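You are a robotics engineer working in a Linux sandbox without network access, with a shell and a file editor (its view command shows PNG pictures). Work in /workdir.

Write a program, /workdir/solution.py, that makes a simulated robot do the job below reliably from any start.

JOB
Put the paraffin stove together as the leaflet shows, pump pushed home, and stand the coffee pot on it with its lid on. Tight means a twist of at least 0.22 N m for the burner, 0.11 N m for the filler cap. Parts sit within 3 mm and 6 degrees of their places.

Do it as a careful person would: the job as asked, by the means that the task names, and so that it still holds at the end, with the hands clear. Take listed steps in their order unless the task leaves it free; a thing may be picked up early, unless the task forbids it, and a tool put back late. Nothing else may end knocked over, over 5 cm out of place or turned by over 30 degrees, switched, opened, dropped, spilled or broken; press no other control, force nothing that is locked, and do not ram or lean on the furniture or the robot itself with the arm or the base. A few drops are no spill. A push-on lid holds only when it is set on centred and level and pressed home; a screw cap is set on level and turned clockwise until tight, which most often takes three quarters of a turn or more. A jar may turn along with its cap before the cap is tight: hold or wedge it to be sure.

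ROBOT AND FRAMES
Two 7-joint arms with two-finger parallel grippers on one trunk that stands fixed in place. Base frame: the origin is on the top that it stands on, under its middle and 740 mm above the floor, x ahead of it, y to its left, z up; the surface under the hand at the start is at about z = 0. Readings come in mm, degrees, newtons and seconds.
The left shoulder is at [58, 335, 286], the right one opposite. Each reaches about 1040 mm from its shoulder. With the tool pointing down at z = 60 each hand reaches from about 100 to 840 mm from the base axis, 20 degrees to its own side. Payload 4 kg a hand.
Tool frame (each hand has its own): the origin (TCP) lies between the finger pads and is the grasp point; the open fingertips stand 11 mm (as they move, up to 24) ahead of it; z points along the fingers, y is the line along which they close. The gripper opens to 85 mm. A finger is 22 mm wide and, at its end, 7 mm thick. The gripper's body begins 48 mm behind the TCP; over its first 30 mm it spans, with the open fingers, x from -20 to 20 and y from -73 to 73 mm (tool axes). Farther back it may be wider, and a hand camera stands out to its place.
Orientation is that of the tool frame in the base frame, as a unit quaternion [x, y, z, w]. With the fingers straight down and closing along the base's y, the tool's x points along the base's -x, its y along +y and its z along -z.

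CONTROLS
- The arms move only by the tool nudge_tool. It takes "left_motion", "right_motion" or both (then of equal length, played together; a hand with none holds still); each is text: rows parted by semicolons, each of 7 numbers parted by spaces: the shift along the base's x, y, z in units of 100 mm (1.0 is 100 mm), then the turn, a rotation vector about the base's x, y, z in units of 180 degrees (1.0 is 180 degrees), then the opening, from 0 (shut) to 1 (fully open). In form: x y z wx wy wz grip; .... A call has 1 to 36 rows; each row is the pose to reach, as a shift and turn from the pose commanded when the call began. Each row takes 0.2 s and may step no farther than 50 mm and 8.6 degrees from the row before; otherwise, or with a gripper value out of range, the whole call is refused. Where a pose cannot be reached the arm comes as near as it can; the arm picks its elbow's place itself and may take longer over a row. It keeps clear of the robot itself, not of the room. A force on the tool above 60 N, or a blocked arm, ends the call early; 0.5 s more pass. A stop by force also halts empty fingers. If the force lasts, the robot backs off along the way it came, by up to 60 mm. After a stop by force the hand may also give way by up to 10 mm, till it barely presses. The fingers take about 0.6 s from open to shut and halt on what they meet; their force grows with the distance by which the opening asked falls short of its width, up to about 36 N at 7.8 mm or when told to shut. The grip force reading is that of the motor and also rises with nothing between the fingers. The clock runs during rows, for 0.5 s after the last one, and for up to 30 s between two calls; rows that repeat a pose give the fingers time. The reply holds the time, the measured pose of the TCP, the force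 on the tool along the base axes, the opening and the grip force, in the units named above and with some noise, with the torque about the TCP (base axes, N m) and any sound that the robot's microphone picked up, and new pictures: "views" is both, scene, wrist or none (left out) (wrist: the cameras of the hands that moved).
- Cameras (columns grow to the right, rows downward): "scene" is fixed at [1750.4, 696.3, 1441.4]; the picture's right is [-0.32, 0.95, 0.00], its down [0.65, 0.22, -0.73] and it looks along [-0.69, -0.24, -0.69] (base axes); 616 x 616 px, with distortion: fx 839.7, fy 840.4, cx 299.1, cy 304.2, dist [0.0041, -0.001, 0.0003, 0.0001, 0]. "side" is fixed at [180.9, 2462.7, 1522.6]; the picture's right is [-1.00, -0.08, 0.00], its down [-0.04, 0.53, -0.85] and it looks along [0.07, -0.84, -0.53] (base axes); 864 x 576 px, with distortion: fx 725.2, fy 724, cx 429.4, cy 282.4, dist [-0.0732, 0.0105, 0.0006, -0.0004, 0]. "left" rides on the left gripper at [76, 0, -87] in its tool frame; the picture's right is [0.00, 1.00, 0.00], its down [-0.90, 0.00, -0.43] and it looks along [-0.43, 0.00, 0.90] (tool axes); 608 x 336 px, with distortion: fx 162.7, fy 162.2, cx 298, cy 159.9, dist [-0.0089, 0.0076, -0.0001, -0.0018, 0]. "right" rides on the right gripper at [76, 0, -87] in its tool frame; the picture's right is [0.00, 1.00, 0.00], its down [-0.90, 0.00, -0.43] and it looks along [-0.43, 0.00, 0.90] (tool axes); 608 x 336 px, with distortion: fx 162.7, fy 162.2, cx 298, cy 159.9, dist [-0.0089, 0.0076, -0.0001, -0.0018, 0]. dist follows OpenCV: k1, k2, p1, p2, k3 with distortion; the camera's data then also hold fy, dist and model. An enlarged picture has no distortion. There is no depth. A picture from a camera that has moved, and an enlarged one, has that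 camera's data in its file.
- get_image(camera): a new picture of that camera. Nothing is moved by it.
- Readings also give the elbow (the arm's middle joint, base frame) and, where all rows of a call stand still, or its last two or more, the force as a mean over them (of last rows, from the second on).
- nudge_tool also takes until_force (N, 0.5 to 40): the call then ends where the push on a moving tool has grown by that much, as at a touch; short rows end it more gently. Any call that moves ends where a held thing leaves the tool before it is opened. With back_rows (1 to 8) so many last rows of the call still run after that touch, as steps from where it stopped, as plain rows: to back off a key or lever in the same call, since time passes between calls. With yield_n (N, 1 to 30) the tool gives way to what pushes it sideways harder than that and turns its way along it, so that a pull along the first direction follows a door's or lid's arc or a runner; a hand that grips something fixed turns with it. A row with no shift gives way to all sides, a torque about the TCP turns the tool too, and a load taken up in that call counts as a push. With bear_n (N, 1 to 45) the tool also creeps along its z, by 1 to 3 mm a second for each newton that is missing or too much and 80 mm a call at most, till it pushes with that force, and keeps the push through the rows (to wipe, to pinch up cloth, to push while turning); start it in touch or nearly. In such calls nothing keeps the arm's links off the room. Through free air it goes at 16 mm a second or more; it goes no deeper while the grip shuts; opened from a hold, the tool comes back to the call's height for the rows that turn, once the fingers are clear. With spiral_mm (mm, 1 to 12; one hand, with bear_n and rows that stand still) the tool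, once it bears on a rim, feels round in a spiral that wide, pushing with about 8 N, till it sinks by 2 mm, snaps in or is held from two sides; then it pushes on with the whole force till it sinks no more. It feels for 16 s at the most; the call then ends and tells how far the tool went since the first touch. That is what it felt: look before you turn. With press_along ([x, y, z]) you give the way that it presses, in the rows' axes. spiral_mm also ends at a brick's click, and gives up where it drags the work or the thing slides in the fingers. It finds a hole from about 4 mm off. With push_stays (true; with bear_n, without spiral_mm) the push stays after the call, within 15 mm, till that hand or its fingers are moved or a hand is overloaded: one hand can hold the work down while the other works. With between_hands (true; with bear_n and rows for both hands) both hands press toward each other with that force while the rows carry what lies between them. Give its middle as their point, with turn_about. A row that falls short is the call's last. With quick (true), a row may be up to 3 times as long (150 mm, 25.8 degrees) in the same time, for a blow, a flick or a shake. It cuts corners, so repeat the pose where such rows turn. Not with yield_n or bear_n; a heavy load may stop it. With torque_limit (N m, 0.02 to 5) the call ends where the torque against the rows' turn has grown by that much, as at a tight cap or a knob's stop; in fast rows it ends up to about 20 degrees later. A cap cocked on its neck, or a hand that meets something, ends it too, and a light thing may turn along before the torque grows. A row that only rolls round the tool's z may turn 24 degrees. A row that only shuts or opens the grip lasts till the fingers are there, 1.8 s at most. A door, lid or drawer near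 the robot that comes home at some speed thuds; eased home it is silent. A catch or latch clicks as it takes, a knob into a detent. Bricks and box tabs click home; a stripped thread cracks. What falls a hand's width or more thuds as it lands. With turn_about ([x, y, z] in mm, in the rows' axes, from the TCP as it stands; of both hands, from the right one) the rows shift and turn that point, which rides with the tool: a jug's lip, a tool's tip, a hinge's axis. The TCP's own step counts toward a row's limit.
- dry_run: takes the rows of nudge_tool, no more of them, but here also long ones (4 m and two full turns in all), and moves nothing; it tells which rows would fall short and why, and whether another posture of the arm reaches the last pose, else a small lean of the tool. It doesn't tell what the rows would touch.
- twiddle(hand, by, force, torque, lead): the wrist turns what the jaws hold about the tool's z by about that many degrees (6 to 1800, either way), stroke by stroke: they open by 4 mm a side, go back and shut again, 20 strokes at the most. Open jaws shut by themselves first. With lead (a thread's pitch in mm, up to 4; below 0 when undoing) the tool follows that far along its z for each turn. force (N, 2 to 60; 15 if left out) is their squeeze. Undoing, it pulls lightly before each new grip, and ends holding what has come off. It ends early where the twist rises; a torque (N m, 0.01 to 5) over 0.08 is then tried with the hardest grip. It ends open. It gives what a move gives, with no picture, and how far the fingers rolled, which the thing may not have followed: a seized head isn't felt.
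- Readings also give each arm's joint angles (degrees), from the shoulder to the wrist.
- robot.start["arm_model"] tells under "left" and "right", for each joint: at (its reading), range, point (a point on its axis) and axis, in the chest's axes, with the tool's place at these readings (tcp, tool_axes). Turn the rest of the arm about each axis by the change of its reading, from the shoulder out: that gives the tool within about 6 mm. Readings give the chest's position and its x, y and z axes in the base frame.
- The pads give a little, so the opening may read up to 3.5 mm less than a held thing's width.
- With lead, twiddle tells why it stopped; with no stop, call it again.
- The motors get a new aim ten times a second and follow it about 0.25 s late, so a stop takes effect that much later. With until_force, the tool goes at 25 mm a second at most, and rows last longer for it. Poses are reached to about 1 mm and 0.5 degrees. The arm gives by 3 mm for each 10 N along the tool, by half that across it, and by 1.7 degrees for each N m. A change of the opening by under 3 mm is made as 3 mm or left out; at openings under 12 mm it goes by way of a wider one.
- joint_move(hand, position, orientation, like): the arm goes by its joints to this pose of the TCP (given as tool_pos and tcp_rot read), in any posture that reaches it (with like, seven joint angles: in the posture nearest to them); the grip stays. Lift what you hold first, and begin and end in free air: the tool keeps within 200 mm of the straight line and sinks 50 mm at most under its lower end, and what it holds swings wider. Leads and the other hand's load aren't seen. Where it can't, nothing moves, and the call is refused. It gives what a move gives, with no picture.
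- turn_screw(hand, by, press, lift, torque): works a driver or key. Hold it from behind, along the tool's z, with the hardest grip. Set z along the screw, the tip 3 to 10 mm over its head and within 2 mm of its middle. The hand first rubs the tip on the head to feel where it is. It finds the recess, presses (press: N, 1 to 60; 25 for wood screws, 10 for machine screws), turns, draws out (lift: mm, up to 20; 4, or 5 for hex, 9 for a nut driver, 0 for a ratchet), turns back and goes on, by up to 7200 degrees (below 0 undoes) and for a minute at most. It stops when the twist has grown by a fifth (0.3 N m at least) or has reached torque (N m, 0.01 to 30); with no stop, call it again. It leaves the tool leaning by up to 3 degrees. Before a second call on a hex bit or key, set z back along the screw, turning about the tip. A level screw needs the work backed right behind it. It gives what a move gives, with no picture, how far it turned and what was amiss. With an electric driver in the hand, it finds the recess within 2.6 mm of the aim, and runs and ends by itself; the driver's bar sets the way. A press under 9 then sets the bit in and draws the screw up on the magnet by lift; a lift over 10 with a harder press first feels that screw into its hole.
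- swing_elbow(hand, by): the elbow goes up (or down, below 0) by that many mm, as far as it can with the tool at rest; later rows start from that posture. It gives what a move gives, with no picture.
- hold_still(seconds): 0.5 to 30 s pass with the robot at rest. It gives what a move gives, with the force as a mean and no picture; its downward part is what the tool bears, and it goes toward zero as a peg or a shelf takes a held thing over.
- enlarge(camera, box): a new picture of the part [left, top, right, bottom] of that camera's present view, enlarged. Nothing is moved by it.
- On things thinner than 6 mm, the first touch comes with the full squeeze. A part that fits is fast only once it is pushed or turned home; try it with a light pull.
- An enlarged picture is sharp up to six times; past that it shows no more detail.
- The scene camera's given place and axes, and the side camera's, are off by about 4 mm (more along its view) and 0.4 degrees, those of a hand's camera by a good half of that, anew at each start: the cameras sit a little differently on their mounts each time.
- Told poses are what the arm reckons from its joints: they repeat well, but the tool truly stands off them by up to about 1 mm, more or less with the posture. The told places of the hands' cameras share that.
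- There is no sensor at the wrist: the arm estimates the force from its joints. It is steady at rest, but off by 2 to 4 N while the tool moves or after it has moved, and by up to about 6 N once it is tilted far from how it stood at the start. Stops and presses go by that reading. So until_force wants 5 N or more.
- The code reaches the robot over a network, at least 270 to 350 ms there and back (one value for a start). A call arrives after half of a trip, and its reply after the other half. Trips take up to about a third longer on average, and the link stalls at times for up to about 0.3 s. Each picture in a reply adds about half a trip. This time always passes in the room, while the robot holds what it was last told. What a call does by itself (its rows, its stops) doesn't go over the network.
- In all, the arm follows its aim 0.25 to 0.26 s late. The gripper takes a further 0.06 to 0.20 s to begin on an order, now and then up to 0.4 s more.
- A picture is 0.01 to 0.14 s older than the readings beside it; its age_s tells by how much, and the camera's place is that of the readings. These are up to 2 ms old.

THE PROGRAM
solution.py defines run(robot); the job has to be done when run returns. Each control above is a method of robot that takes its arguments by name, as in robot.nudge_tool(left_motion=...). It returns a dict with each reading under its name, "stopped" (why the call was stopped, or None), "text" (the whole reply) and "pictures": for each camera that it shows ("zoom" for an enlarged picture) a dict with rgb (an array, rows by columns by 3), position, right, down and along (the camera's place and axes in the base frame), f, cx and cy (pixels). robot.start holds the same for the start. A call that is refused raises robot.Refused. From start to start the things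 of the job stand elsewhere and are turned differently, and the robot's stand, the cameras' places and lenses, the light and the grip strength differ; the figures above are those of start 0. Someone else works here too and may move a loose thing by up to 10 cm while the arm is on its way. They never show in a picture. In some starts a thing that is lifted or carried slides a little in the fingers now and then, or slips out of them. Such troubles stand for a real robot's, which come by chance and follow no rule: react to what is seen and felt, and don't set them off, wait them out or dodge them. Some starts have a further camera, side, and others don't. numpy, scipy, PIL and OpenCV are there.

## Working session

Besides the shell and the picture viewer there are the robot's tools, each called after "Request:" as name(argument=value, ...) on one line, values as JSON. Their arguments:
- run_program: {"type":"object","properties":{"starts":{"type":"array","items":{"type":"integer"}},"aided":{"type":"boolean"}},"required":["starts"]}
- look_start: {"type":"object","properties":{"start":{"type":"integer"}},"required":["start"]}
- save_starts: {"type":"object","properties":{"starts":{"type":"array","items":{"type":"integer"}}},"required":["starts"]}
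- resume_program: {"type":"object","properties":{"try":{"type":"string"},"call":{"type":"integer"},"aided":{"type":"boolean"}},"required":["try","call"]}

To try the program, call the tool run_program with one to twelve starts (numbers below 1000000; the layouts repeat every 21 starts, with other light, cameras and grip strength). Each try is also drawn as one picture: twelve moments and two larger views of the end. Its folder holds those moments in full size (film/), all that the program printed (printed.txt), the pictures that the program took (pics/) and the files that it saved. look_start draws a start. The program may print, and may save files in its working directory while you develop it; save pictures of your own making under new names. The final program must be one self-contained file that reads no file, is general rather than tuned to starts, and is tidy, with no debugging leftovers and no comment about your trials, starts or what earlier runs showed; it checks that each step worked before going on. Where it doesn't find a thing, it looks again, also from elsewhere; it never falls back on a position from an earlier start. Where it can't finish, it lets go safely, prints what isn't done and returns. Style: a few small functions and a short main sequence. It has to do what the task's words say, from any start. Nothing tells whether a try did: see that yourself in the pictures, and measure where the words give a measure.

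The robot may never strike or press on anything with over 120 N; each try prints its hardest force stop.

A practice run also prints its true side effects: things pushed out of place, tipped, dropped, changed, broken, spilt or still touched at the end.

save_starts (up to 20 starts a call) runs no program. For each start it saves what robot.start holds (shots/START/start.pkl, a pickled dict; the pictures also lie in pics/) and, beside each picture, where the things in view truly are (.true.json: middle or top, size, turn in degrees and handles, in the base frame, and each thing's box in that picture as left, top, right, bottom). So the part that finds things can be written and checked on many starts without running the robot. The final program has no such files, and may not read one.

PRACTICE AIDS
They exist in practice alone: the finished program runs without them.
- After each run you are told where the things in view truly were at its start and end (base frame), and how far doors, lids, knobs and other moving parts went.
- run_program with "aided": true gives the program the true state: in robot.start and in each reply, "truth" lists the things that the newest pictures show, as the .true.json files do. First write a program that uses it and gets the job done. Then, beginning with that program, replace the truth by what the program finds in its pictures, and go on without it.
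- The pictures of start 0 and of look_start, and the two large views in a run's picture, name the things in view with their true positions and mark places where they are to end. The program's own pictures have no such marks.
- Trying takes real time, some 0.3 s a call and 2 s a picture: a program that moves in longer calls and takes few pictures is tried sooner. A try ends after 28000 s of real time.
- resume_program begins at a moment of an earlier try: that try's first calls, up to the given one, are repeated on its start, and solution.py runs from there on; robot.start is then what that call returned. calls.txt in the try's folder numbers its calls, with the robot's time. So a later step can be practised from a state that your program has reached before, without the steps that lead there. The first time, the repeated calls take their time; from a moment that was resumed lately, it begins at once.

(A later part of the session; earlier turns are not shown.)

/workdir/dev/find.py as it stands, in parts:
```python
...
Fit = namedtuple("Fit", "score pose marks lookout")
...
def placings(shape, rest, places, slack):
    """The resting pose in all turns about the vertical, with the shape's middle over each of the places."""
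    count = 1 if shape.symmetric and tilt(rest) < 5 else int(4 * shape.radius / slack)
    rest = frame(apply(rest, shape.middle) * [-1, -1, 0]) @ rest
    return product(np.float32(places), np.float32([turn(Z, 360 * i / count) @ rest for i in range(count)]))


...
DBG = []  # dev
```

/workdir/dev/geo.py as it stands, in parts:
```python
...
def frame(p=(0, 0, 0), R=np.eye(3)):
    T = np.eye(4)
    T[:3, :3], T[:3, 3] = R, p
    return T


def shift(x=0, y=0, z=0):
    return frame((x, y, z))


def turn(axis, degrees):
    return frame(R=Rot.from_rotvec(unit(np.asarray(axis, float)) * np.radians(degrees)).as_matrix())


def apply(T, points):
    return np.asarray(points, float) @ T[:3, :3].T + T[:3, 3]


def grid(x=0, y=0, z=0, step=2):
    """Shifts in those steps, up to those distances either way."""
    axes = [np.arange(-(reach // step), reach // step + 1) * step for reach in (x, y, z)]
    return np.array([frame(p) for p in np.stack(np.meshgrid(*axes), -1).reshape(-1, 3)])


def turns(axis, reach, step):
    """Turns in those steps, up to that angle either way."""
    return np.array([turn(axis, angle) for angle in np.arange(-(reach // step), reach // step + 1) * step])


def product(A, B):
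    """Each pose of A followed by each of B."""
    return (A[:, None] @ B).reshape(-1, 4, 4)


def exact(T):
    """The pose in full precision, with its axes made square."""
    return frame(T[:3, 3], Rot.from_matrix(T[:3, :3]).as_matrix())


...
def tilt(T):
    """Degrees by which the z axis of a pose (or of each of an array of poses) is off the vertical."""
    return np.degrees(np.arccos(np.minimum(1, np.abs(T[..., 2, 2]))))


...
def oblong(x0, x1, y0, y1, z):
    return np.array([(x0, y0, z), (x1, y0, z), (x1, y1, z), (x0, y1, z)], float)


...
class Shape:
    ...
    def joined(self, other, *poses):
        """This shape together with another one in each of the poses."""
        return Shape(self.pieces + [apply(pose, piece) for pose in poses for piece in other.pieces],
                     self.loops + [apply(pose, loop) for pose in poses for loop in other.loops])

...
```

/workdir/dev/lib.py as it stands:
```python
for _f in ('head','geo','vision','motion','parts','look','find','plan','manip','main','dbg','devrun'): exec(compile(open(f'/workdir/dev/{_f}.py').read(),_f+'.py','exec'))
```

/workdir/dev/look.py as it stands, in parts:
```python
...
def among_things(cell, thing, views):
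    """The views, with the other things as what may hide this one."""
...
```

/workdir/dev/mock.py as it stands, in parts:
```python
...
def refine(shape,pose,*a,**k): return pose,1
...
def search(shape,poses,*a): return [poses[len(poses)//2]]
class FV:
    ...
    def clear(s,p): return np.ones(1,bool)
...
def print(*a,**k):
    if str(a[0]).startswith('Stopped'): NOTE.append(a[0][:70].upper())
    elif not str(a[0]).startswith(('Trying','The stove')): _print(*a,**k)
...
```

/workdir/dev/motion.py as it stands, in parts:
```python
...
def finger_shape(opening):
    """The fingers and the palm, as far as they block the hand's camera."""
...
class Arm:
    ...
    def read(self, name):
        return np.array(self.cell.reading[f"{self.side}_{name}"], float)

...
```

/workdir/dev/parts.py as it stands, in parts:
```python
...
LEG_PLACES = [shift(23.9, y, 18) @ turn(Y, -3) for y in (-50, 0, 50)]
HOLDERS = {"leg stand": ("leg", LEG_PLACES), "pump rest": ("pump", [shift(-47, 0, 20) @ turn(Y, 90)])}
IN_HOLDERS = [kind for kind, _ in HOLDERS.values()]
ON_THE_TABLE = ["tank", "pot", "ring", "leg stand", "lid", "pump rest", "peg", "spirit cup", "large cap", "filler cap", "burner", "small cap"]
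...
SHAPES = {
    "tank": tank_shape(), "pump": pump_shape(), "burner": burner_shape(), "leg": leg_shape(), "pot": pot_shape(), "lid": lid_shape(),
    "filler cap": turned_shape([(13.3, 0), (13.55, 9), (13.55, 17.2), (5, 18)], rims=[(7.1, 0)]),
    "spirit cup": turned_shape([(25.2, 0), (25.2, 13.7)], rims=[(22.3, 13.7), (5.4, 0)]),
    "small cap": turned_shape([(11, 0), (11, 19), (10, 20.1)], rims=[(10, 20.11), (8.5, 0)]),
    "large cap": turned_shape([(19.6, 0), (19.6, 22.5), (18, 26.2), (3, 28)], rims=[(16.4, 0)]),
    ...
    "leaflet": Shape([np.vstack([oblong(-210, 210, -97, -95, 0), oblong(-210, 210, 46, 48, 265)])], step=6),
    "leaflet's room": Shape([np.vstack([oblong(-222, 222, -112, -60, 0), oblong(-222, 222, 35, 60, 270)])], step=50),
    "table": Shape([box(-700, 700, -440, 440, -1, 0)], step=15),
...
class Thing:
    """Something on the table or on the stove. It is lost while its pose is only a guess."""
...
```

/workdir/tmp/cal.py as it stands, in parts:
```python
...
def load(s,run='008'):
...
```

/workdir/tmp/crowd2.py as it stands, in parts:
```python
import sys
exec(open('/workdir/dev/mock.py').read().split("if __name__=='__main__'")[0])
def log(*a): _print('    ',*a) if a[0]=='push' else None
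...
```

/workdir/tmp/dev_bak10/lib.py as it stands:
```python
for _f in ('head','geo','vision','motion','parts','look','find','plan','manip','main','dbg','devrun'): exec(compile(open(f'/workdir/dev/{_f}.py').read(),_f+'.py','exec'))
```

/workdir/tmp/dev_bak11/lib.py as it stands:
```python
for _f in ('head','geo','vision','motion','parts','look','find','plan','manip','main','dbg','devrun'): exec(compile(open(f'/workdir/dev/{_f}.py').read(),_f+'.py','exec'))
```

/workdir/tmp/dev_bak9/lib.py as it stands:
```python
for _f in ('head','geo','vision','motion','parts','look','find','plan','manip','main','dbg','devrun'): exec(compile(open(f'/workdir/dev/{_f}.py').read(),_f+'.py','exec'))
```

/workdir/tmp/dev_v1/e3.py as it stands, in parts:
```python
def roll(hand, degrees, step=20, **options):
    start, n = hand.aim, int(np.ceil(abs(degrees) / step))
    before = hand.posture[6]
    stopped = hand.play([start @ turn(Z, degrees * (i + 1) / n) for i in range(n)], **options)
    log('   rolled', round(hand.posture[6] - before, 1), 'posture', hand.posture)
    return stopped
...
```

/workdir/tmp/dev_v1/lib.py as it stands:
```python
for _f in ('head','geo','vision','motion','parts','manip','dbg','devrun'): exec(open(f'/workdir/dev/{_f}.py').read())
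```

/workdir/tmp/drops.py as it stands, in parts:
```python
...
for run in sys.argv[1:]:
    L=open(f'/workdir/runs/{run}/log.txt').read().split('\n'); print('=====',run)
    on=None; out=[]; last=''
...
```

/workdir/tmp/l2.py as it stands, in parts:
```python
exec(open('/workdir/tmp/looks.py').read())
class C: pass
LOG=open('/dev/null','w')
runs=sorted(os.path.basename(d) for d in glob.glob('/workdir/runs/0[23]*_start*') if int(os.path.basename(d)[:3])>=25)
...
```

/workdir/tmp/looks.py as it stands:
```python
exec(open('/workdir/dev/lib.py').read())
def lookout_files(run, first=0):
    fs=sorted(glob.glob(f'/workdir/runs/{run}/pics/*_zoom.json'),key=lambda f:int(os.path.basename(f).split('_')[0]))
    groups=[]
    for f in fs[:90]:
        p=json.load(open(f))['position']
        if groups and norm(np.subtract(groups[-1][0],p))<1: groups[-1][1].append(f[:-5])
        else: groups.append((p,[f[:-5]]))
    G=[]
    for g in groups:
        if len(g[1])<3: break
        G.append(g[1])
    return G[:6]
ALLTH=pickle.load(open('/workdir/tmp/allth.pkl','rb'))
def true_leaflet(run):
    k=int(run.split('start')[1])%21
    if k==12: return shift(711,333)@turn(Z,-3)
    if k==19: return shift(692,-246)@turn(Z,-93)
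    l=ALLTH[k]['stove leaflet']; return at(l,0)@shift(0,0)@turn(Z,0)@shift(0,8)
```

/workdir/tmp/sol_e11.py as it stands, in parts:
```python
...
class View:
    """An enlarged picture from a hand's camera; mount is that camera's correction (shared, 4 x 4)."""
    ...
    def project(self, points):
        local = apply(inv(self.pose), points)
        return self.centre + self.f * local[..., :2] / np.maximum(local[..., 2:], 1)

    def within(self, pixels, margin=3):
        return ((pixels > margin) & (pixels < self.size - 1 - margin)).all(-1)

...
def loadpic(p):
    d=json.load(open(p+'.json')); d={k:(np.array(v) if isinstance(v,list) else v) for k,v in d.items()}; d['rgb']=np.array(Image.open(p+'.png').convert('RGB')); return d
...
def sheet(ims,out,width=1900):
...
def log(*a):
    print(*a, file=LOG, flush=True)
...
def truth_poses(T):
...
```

```bash
cd /workdir && python3 - <<'E'
import pickle,numpy as np
A=pickle.load(open('tmp/allth.pkl','rb'))
for k in sorted(A):
    b=A[k].get('burner'); print(k,b and (b['centre'],b['tilt'],b['yaw']), len(A[k]), end=' | ')
E
grep -n -A3 "mount" runs/034_start205/log.txt | head -12; grep -A1 "^detect burner" runs/03[23]*/log.txt | grep votes | cut -c1-100
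```

```text
0 ([537.0, 418.0, 20.0], 68, 13.0) 16 | 1 ([340.0, 566.0, 20.0], 68, 90.0) 17 | 2 ([160.0, 84.0, 20.0], 68, -41.0) 16 | 3 ([153.0, -5.0, 20.0], 68, -76.0) 17 | 4 ([236.0, -148.0, 30.0], 68, 86.0) 16 | 5 ([753.0, 361.0, 20.0], 68, -121.0) 16 | 6 ([291.0, 312.0, 20.0], 68, 174.0) 17 | 7 ([201.0, 418.0, 20.0], 68, 122.0) 17 | 8 ([376.0, 601.0, 20.0], 68, -39.0) 17 | 9 ([554.0, -180.0, 20.0], 68, 93.0) 17 | 10 ([232.0, 437.0, 21.0], 73, 45.0) 17 | 11 ([296.0, 300.0, 20.0], 68, -178.0) 17 | 12 ([148.0, -175.0, 23.0], 87, -77.0) 16 | 13 ([740.0, -167.0, 20.0], 68, -4.0) 16 | 14 ([308.0, 586.0, 29.0], 69, -49.0) 17 | 15 ([468.0, 395.0, 20.0], 68, 151.0) 17 | 16 ([329.0, 473.0, 20.0], 68, -86.0) 17 | 17 ([412.0, -37.0, 20.0], 70, -97.0) 17 | 18 ([439.0, -11.0, 20.0], 68, 24.0) 17 | 19 ([398.0, 323.0, 25.0], 53, -150.0) 16 | 20 ([384.0, -38.0, 20.0], 68, 46.0) 16 | 92:   mount [ 3.07  0.41 -1.63] ypr [ 0.11 -0.07  0.02] tank [310.16 181.07   0.  ] ypr [-96.39  -0.    -0.  ] 0.61 10
93-#63 t=143.9 joint_move  L p=[404.4, 426.3, 423.3] F=[-0.6, -0.9, 1.0] T=[0.13, -0.05, -0.1] w=85.1 g=0.0 q=[-13, -2, 1, 89, 2, 82, 65] 
94-#64 t=148.3 joint_move  L p=[223.0, 613.3, 593.6] F=[1.0, 1.9, -0.3] T=[-0.22, 0.2, -0.12] w=85.1 g=0.1 q=[-52, -5, 7, 60, 1, 105, -1] 
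95-#65 t=151.9 joint_move  R p=[468.9, -468.4, 495.2] F=[0.4, -0.6, -1.5] T=[0.24, 0.03, 0.19] w=85.1 g=0.1 q=[-26, 8, -2, 65, -8, 94, -28] 
--
107:   mount [0.27 0.57 3.18] ypr [ 0.03 -0.15 -0.01] tank [309.5  181.96   0.  ] ypr [-96.25  -0.    -0.  ] 0.61 8
108-#76 t=193.1 joint_move  R p=[292.4, 152.3, 251.8] F=[-0.1, 0.0, -1.5] T=[0.13, 0.05, 0.2] w=85.1 g=0.1 q=[70, 26, 2, 85, 8, 59, -76] 
109-#77 t=195.7 joint_move  R p=[312.9, 185.2, 291.5] F=[0.5, -0.4, -1.6] T=[0.08, 0.21, 0.1] w=85.1 g=0.0 q=[62, 37, 1, 58, -6, 84, -105] 
110-#78 t=None enlarge {'camera': 'right', 'box': [192, 37, 411, 158]} 
runs/032_start169/log.txt-   votes [0.64 0.14 0.11 0.03]
runs/032_start171/log.txt-   votes [0.34 0.12 0.07 0.07]
runs/032_start173/log.txt-   votes [0.99 0.14 0.08 0.05]
runs/032_start174/log.txt-   votes [1.1  0.18 0.11 0.11]
runs/032_start175/log.txt-   votes [0.86 0.12 0.1  0.1 ]
runs/032_start177/log.txt-   votes [0.98 0.11 0.07 0.03]
runs/032_start178/log.txt-   votes [0.4  0.29 0.2  0.16]
runs/032_start179/log.txt-   votes [1.28 0.18 0.17 0.1 ]
runs/032_start180/log.txt-   votes [1.01 0.27 0.14 0.12]
runs/033_start189/log.txt-   votes [1.16 0.12 0.1  0.07]
runs/033_start190/log.txt-   votes [0.52 0.16 0.06 0.05]
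runs/033_start191/log.txt-   votes [1.06 0.13 0.11 0.06]
runs/033_start192/log.txt-   votes [0.32 0.09 0.08 0.08]
runs/033_start193/log.txt-   votes [0.28 0.19 0.13 0.13]
runs/033_start193/log.txt-   votes [0.23 0.09 0.   0.  ]
runs/033_start193/log.txt-   votes [1.16 0.46 0.19 0.17]
runs/033_start194/log.txt-   votes [0.9  0.1  0.09 0.06]
runs/033_start205/log.txt-   votes [0.13 0.12 0.11 0.08]
runs/033_start205/log.txt-   votes [0.7  0.06 0.   0.  ]
runs/033_start205/log.txt-   votes [0.15 0.09 0.09 0.06]
runs/033_start205/log.txt-   votes [1.03 0.38 0.28 0.23]
runs/033_start205/log.txt-   votes [0.17 0.16 0.15 0.15]
runs/033_start205/log.txt-   votes [0.44 0.3  0.26 0.17]
runs/033_start206/log.txt-   votes [0.71 0.38 0.06 0.04]
runs/033_start208/log.txt-   votes [0.47 0.35 0.2  0.1 ]
runs/033_start208/log.txt-   votes [0.46 0.04 0.02 0.01]
runs/033_start208/log.txt-   votes [0.37 0.32 0.27 0.13]
```

```bash
cd /workdir && cat > tmp/d1.py <<'E'
exec(open('/workdir/tmp/looks.py').read())
import re
LOG=open('/dev/null','w')
class C:
    def the(s,k): return next(t for t in s.things if t.kind==k)
def mk(f,mount):
    v=View(loadpic(f),mount)
    cam=exact(frame((76,0,-87),np.c_[[0,1,0],[-0.9,0,-0.43],[-0.43,0,0.9]]))
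    tool=v.told@inv(cam); fs=finger_shape(85)
    v.blockers.append((fs,tool)); v.overlooked+=[apply(tool,p) for p in fs.pieces]
    return v
def nums(s): return [float(x) for x in s.split()]
def setup(run):
    txt=open(f'/workdir/runs/{run}/log.txt').read()
    M=[frame(nums(a),Rot.from_euler('ZYX',nums(b),degrees=True).as_matrix()) for a,b in re.findall(r'mount \[([^\]]*)\] ypr \[([^\]]*)\]',txt)[:2]]
    a,b=re.search(r'^table \[([^\]]*)\] ypr \[([^\]]*)\]',txt,re.M).groups()
    cell=C(); cell.table=frame(nums(a))@turn(Z,nums(b)[0])
    G=lookout_files(run)
    def side(g): return 0 if G.index(g)<3 else 1
    raw=[[mk(f,np.eye(4)) for f in g[1:]] for g in G]
    cal=[[copy(v) for v in vs] for vs in raw]
    for i,vs in enumerate(cal):
        for v in vs: v.mount=M[i>=3]
    W=truth_poses(list(ALLTH[int(run.split('start')[1])%21].values()))
    # poses as found in the run
    F={}
    for k,s,p,r in re.findall(r'located ([a-z ]+) (\d\.\d\d) \[([^\]]*)\] ypr \[([^\]]*)\]',txt.split('trouble')[0]):
        P=frame(nums(p),Rot.from_euler('ZYX',nums(r),degrees=True).as_matrix())
        if float(s)>0.4 and k in W and norm((apply(P,SHAPES[k].middle)-apply(W[k],SHAPES[k].middle))[:2])<25: F[k]=P
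    W.update(F)
    cell.things=[Thing("leaflet's room",true_leaflet(run))]+[Thing(k) for k in ON_THE_TABLE]
    for holder,(kind,places) in HOLDERS.items(): cell.the(holder).shape=SHAPES[holder].joined(SHAPES[kind],*places)
    return cell,raw,cal,W,F
def detect_joint(cell, shape, rests, lookouts, near=0 * X, within=np.inf, N=5):
    slack, fits = 0.8 * shape.radius ** 0.5, []
    places = cell.table @ grid(700, 440, step=slack) if cell.table is not None else shift(300) @ grid(600, 600, step=slack)
    places = places[norm(places[:, :2, 3] - near[:2], axis=1) < within]
    known = [apply(t.pose, piece) for t in cell.things if not t.lost and t.kind not in ("ring", "pump rest") for piece in t.shape.pieces]
    if cell.table is not None and shape.radius < 200:
        rim = apply(cell.table, oblong(-700, 700, -440, 440, 0))
        known += [piece for a, b in zip(rim, np.roll(rim, 1, 0)) for piece in np.linspace([a, (29 * a + b) / 30], [(a + 29 * b) / 30, b], 30)]
    lookouts=[among_things(cell,None,views) for views in lookouts]; every=sum(lookouts,[])
    for view in every: view.overlooked = view.overlooked + known
    for rest in rests:
        spread = (slack, slack, 0, 0, 0, 8) if tilt(rest) < 5 else (slack, slack, 3, 8, 8, 8)
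        for guess in search(shape, placings(shape, rest, places, slack), every, slack, N):
            for number,views in enumerate(lookouts):
                pose, score = refine(shape, exact(guess), views, spread, 1.5 * slack, frame(apply(guess, shape.middle)))
                fits.append(Fit(score, pose, apply(pose, shape.marks), number))
    DBG[:] = fits
    return ranked(fits, 12 + slack)
VOTES=[]
def ranked(fits, tolerance):
    fits, tally = sorted(fits, key=lambda fit: fit.score), []
    while fits:
        alike = [norm(fit.marks - fits[-1].marks, axis=1).max() < tolerance for fit in fits]
        votes = {fit.lookout: max(0, fit.score - 0.25) for fit in compress(fits, alike)}
        tally.append((sum(votes.values()), fits[-1].pose))
        fits = list(compress(fits, np.logical_not(alike)))
    VOTES[:]=sorted(tally, key=lambda entry: -entry[0])
    return [pose for votes, pose in VOTES if votes > 0.1]
def judge(thing,true):
    d=[norm((apply(p,thing.shape.middle)-apply(true,thing.shape.middle))[:2]) for v,p in VOTES]
    good=[i for i,x in enumerate(d) if x<15]; bad=[i for i,x in enumerate(d) if x>=15]
    return f"{good[0] if good else '-'}:{VOTES[good[0]][0] if good else 0:.2f}/{VOTES[bad[0]][0] if bad else 0:.2f}"
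if __name__=='__main__' and len(sys.argv)>2:
  for run in sys.argv[2:]:
    cell,raw,cal,W,F=setup(run); out=[]; T=[0,0]
    for k in ON_THE_TABLE:
        thing=cell.the(k); r=[]
        if sys.argv[1]=='all' or k in sys.argv[1].split(','):
            for j,f in enumerate((detect,detect_joint)):
                t=time.time(); f(cell,thing.shape,[thing.rest],raw if thing.shape.radius>100 else cal); T[j]+=time.time()-t; r.append(judge(thing,W[k]))
            out.append(f"{k[:6]}{'' if k in F else '?'} {r[0]} > {r[1]}")
        thing.pose,thing.lost=W[k],False
    print(int(run.split('start')[1])%21,run,' | '.join(out),np.round(T),flush=True)
E
(OMP_NUM_THREADS=1 timeout 570 python3 tmp/d1.py all 034_start205 033_start208 033_start193 > tmp/o0.txt 2>&1 & OMP_NUM_THREADS=1 timeout 570 python3 tmp/d1.py all 029_start134 033_start192 032_start178 > tmp/o1.txt 2>&1; wait); cat tmp/o0.txt tmp/o1.txt
```

```text
16 034_start205 tank 0:1.85/0.00 > 0:1.85/0.00 | pot 0:1.82/0.00 > 0:2.14/0.00 | ring 0:0.99/0.00 > 0:0.99/0.00 | leg st 0:1.11/0.28 > 0:1.47/0.51 | lid 0:3.53/0.50 > 0:3.53/1.02 | pump r 0:0.82/0.14 > 0:1.41/0.26 | peg 0:1.67/0.45 > 0:2.15/0.59 | spirit 0:1.38/0.12 > 0:1.38/0.16 | large  0:2.01/0.27 > 0:2.37/0.10 | filler 0:2.93/0.42 > 0:2.93/0.60 | burner? 0:0.36/0.27 > 0:1.02/0.34 | small  0:1.97/0.17 > 0:1.97/1.07 [112. 150.]
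19 033_start208 tank 0:1.33/0.00 > 0:2.07/0.00 | pot 0:1.07/0.00 > 0:1.07/0.00 | ring 0:1.19/0.00 > 0:1.55/0.00 | leg st 0:1.85/0.42 > 0:1.84/0.79 | lid 0:2.73/0.35 > 0:3.26/0.86 | pump r 0:1.42/0.00 > 0:1.43/0.00 | peg 0:2.09/0.50 > 0:2.09/0.49 | spirit 0:1.96/0.16 > 0:1.96/0.22 | large  0:1.86/0.49 > 0:1.86/0.22 | filler 0:2.82/0.42 > 0:2.82/0.59 | burner 0:0.46/0.21 > -:0.00/0.51 | small  0:0.60/0.46 > 0:1.19/0.95 [101. 134.]
8 029_start134 tank 0:1.73/0.00 > 0:1.73/0.00 | pot 0:1.16/0.00 > 0:1.37/0.00 | ring 0:1.38/0.00 > 0:1.37/0.00 | leg st 0:0.65/0.03 > 0:0.98/0.35 | lid 0:2.81/0.35 > 0:3.36/0.85 | pump r? 0:1.19/0.07 > 0:1.42/0.00 | peg 0:1.10/0.62 > 0:1.11/0.61 | spirit 0:1.76/0.19 > 0:1.78/0.45 | large  0:1.21/0.20 > 0:1.60/0.50 | filler 0:1.25/0.28 > 0:1.25/0.60 | burner -:0.00/0.08 > -:0.00/0.41 | small  0:0.87/0.24 > 0:0.98/0.44 [120. 155.]
3 033_start192 tank 0:1.43/0.00 > 0:1.53/0.00 | pot 0:0.71/0.05 > 0:1.52/0.01 | ring 0:2.74/0.00 > 0:2.73/0.00 | leg st 0:0.98/0.13 > 0:1.97/0.33 | lid 0:1.69/0.25 > 0:2.03/0.54 | pump r 0:0.98/0.00 > 0:1.21/0.14 | peg 0:1.60/0.51 > 0:2.04/0.51 | spirit 0:1.58/0.06 > 0:2.00/0.13 | large  0:1.59/0.11 > 0:1.59/0.27 | filler 0:0.94/0.38 > -:0.00/0.31 | burner 0:0.32/0.12 > -:0.00/0.20 | small  0:1.40/0.28 > 0:1.41/0.41 [ 96. 125.]
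```

```bash
cd /workdir && cat > tmp/d2.py <<'E'
import sys; A=sys.argv[1:]; sys.argv=sys.argv[:1]
exec(open('/workdir/tmp/d1.py').read())
ims=[]
for run in A:
    cell,raw,cal,W,F=setup(run); s=SHAPES['burner']; P=W['burner']; r=[]; row=[]
    for vs in cal:
        p,sc=refine(s,P,vs,(1,1,0.5,1,1,1),2,frame(apply(P,s.middle))); r.append(round(float(sc),2))
        for v in vs:
            c=v.project(apply(P,s.middle))
            if v.within(c,15) and v.clear(apply(P,s.middle)[None]).all():
                k=3; im=cv2.resize(np.ascontiguousarray(v.rgb[:,:,::-1]),None,fx=k,fy=k,interpolation=cv2.INTER_CUBIC)
                im=cv2.getRectSubPix(im,(300,300),tuple(float(x) for x in c*k)); row.append(im[::-1,::-1]); break
        else: row.append(np.zeros((300,300,3),np.uint8))
    ims+=row
    print(run,'burner' in F,r)
sheet(ims,'tmp/m.png',1800)
E
python3 tmp/d2.py 029_start134 033_start192 033_start208 033_start205
```

```text
029_start134 True [0.31, 0.0, 0.48, 0.0, 0.0, 0.0]
033_start192 True [0.52, 0.0, 0.0, 0.61, 0.57, 0.0]
033_start208 True [0.62, 0.55, 0.54, 0.0, 0.53, 0.0]
033_start205 False [0.22, 0.27, 0.25, 0.0, 0.0, 0.0]
```

View /workdir/tmp/m.png

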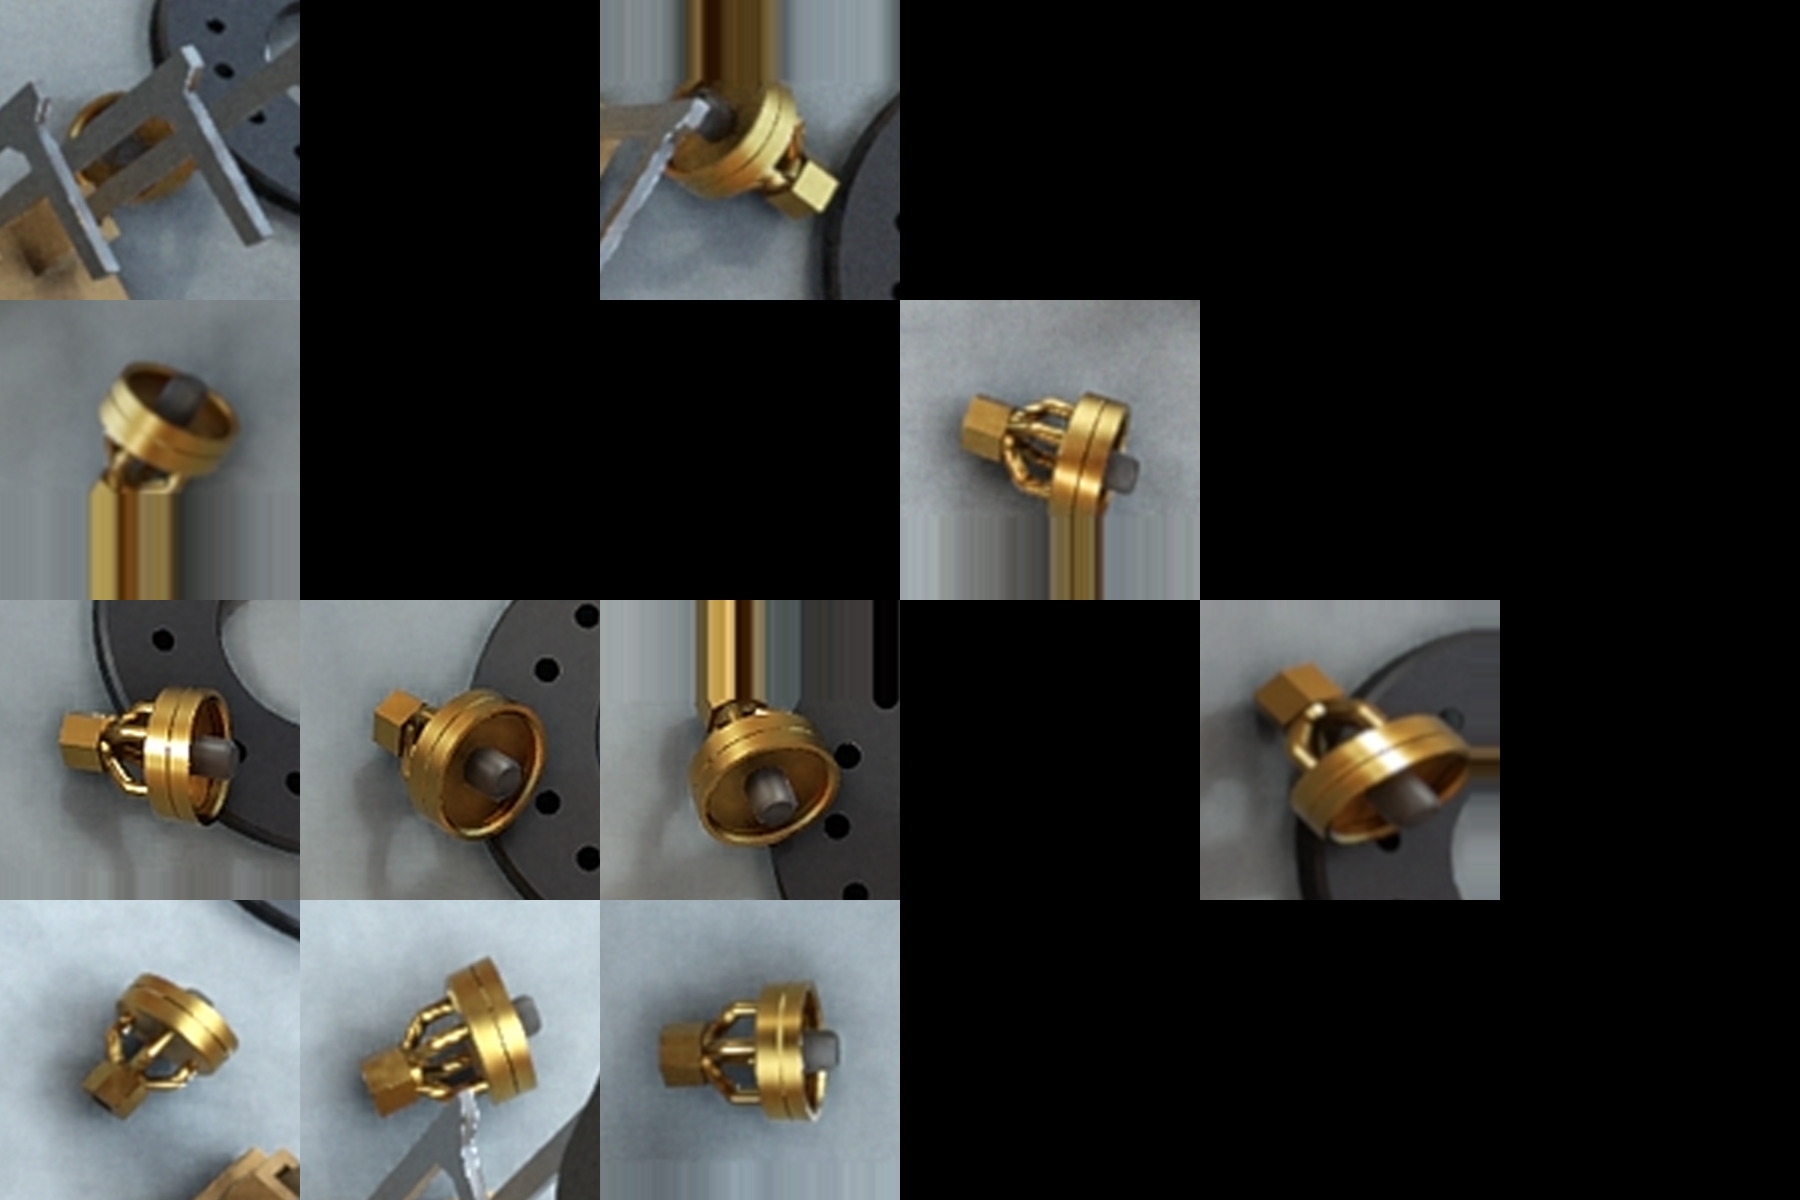

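```bash
cd /workdir && cat > tmp/d3.py <<'E'
import sys; A=sys.argv[1:]; sys.argv=sys.argv[:1]
exec(open('/workdir/tmp/d1.py').read())
def detect2(cell, shape, rests, lookouts, near=0 * X, within=np.inf, N=20, fine=True, K=3):
    slack, fits = 0.8 * shape.radius ** 0.5, []
    places = cell.table @ grid(700, 440, step=slack) if cell.table is not None else shift(300) @ grid(600, 600, step=slack)
    places = places[norm(places[:, :2, 3] - near[:2], axis=1) < within]
    known = [apply(t.pose, piece) for t in cell.things if not t.lost and t.kind not in ("ring", "pump rest") for piece in t.shape.pieces]
    if cell.table is not None and shape.radius < 200:
        rim = apply(cell.table, oblong(-700, 700, -440, 440, 0))
        known += [piece for a, b in zip(rim, np.roll(rim, 1, 0)) for piece in np.linspace([a, (29 * a + b) / 30], [(a + 29 * b) / 30, b], 30)]
    for number, views in enumerate(lookouts):
        views = among_things(cell, None, views)
        for view in views:
            view.overlooked = view.overlooked + known
        for rest in rests:
            in_sight = np.any([view.clear(places[:, :3, 3] + apply(rest, shape.middle)[2] * Z) for view in views], 0)
            spread = (slack, slack, 0, 0, 0, 8) if tilt(rest) < 5 else (slack, slack, 3, 8, 8, 8)
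            if not in_sight.any(): continue
            poses = search(shape, placings(shape, rest, places[in_sight], slack), views, slack, N)
            if fine:
                poses = np.array(poses); centres = np.array([frame(apply(p, shape.middle)) for p in poses])
                moves = product(grid(slack, slack, step=slack / 3.01), turns(Z, 12, 4))
                poses = search(shape, np.vstack([c @ moves @ inv(c) @ p for c, p in zip(centres, poses)]), views, slack / fine, K)
            for pose in poses:
                pose, score = refine(shape, exact(pose), views, spread, 1.5 * slack / (fine or 1), frame(apply(pose, shape.middle)))
                fits.append(Fit(score, pose, apply(pose, shape.marks), number))
    return ranked(fits, 12 + slack)
V=[partial(detect2,N=3,fine=0),partial(detect2,N=8,fine=0),partial(detect2,N=20,fine=2),partial(detect2,N=40,fine=2.5)]
for run in A[1:]:
    cell,raw,cal,W,F=setup(run); out=[]; T=np.zeros(len(V))
    for k in ON_THE_TABLE:
        thing=cell.the(k); r=[]
        if k in A[0].split(','):
            for j,f in enumerate(V):
                t=time.time(); f(cell,thing.shape,[thing.rest],raw if thing.shape.radius>100 else cal); T[j]+=time.time()-t; r.append(judge(thing,W[k]))
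            out.append(f"{k[:6]}{'' if k in F else '?'} "+' > '.join(r))
        thing.pose,thing.lost=W[k],False
    print(int(run.split('start')[1])%21,run,' | '.join(out),np.round(T),flush=True)
E
(OMP_NUM_THREADS=1 timeout 570 python3 tmp/d3.py "burner,filler cap" 033_start205 033_start208 033_start193 032_start171 > tmp/o0.txt 2>&1 & OMP_NUM_THREADS=1 timeout 570 python3 tmp/d3.py "burner,filler cap" 029_start134 033_start192 032_start178 030_start140 > tmp/o1.txt 2>&1; wait); cat tmp/o0.txt tmp/o1.txt
```

```text
16 033_start205 filler 0:2.94/0.41 > 0:2.95/0.47 > 0:2.97/0.40 > 0:2.98/0.39 | burner? 6:0.06/0.21 > 11:0.06/0.28 > 0:0.70/0.16 > 0:0.70/0.16 [22. 23. 26. 26.]
19 033_start208 filler 0:2.82/0.42 > 0:2.82/0.48 > 0:2.81/0.44 > 0:2.81/0.43 | burner 0:0.46/0.27 > 1:0.46/0.48 > 0:0.44/0.18 > 0:0.40/0.14 [25. 26. 25. 23.]
4 033_start193 filler 0:1.41/0.49 > 0:1.41/0.49 > 0:1.41/0.28 > 0:1.40/0.27 | burner 0:0.60/0.22 > 0:0.60/0.36 > 0:0.92/0.13 > 0:1.13/0.13 [21. 28. 29. 29.]
3 032_start171 filler 0:0.46/0.42 > 0:0.46/0.43 > 0:0.46/0.30 > 0:0.45/0.32 | burner -:0.00/0.10 > 0:0.34/0.16 > 0:0.78/0.05 > 0:0.79/0.07 [25. 28. 32. 33.]
8 029_start134 filler 0:1.25/0.28 > 0:1.25/0.52 > 0:1.26/0.28 > 0:1.25/0.30 | burner -:0.00/0.08 > -:0.00/0.27 > -:0.00/0.12 > -:0.00/0.16 [21. 21. 26. 25.]
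3 033_start192 filler 0:0.94/0.38 > 0:0.94/0.38 > 0:0.96/0.27 > 0:0.96/0.26 | burner 0:0.32/0.12 > 0:0.32/0.15 > 0:0.33/0.10 > 0:0.71/0.10 [24. 25. 23. 23.]
10 032_start178 filler 0:2.32/0.17 > 0:2.73/0.24 > 0:2.74/0.14 > 0:2.72/0.14 | burner 0:0.41/0.37 > 0:0.63/0.47 > 0:0.40/0.33 > 0:0.50/0.31 [23. 23. 31. 33.]
14 030_start140 filler 0:1.89/0.42 > 0:1.89/0.53 > 0:1.91/0.26 > 0:1.91/0.17 | burner 0:0.38/0.20 > 0:0.38/0.23 > 0:0.74/0.24 > 0:0.75/0.23 [26. 30. 33. 33.]
```

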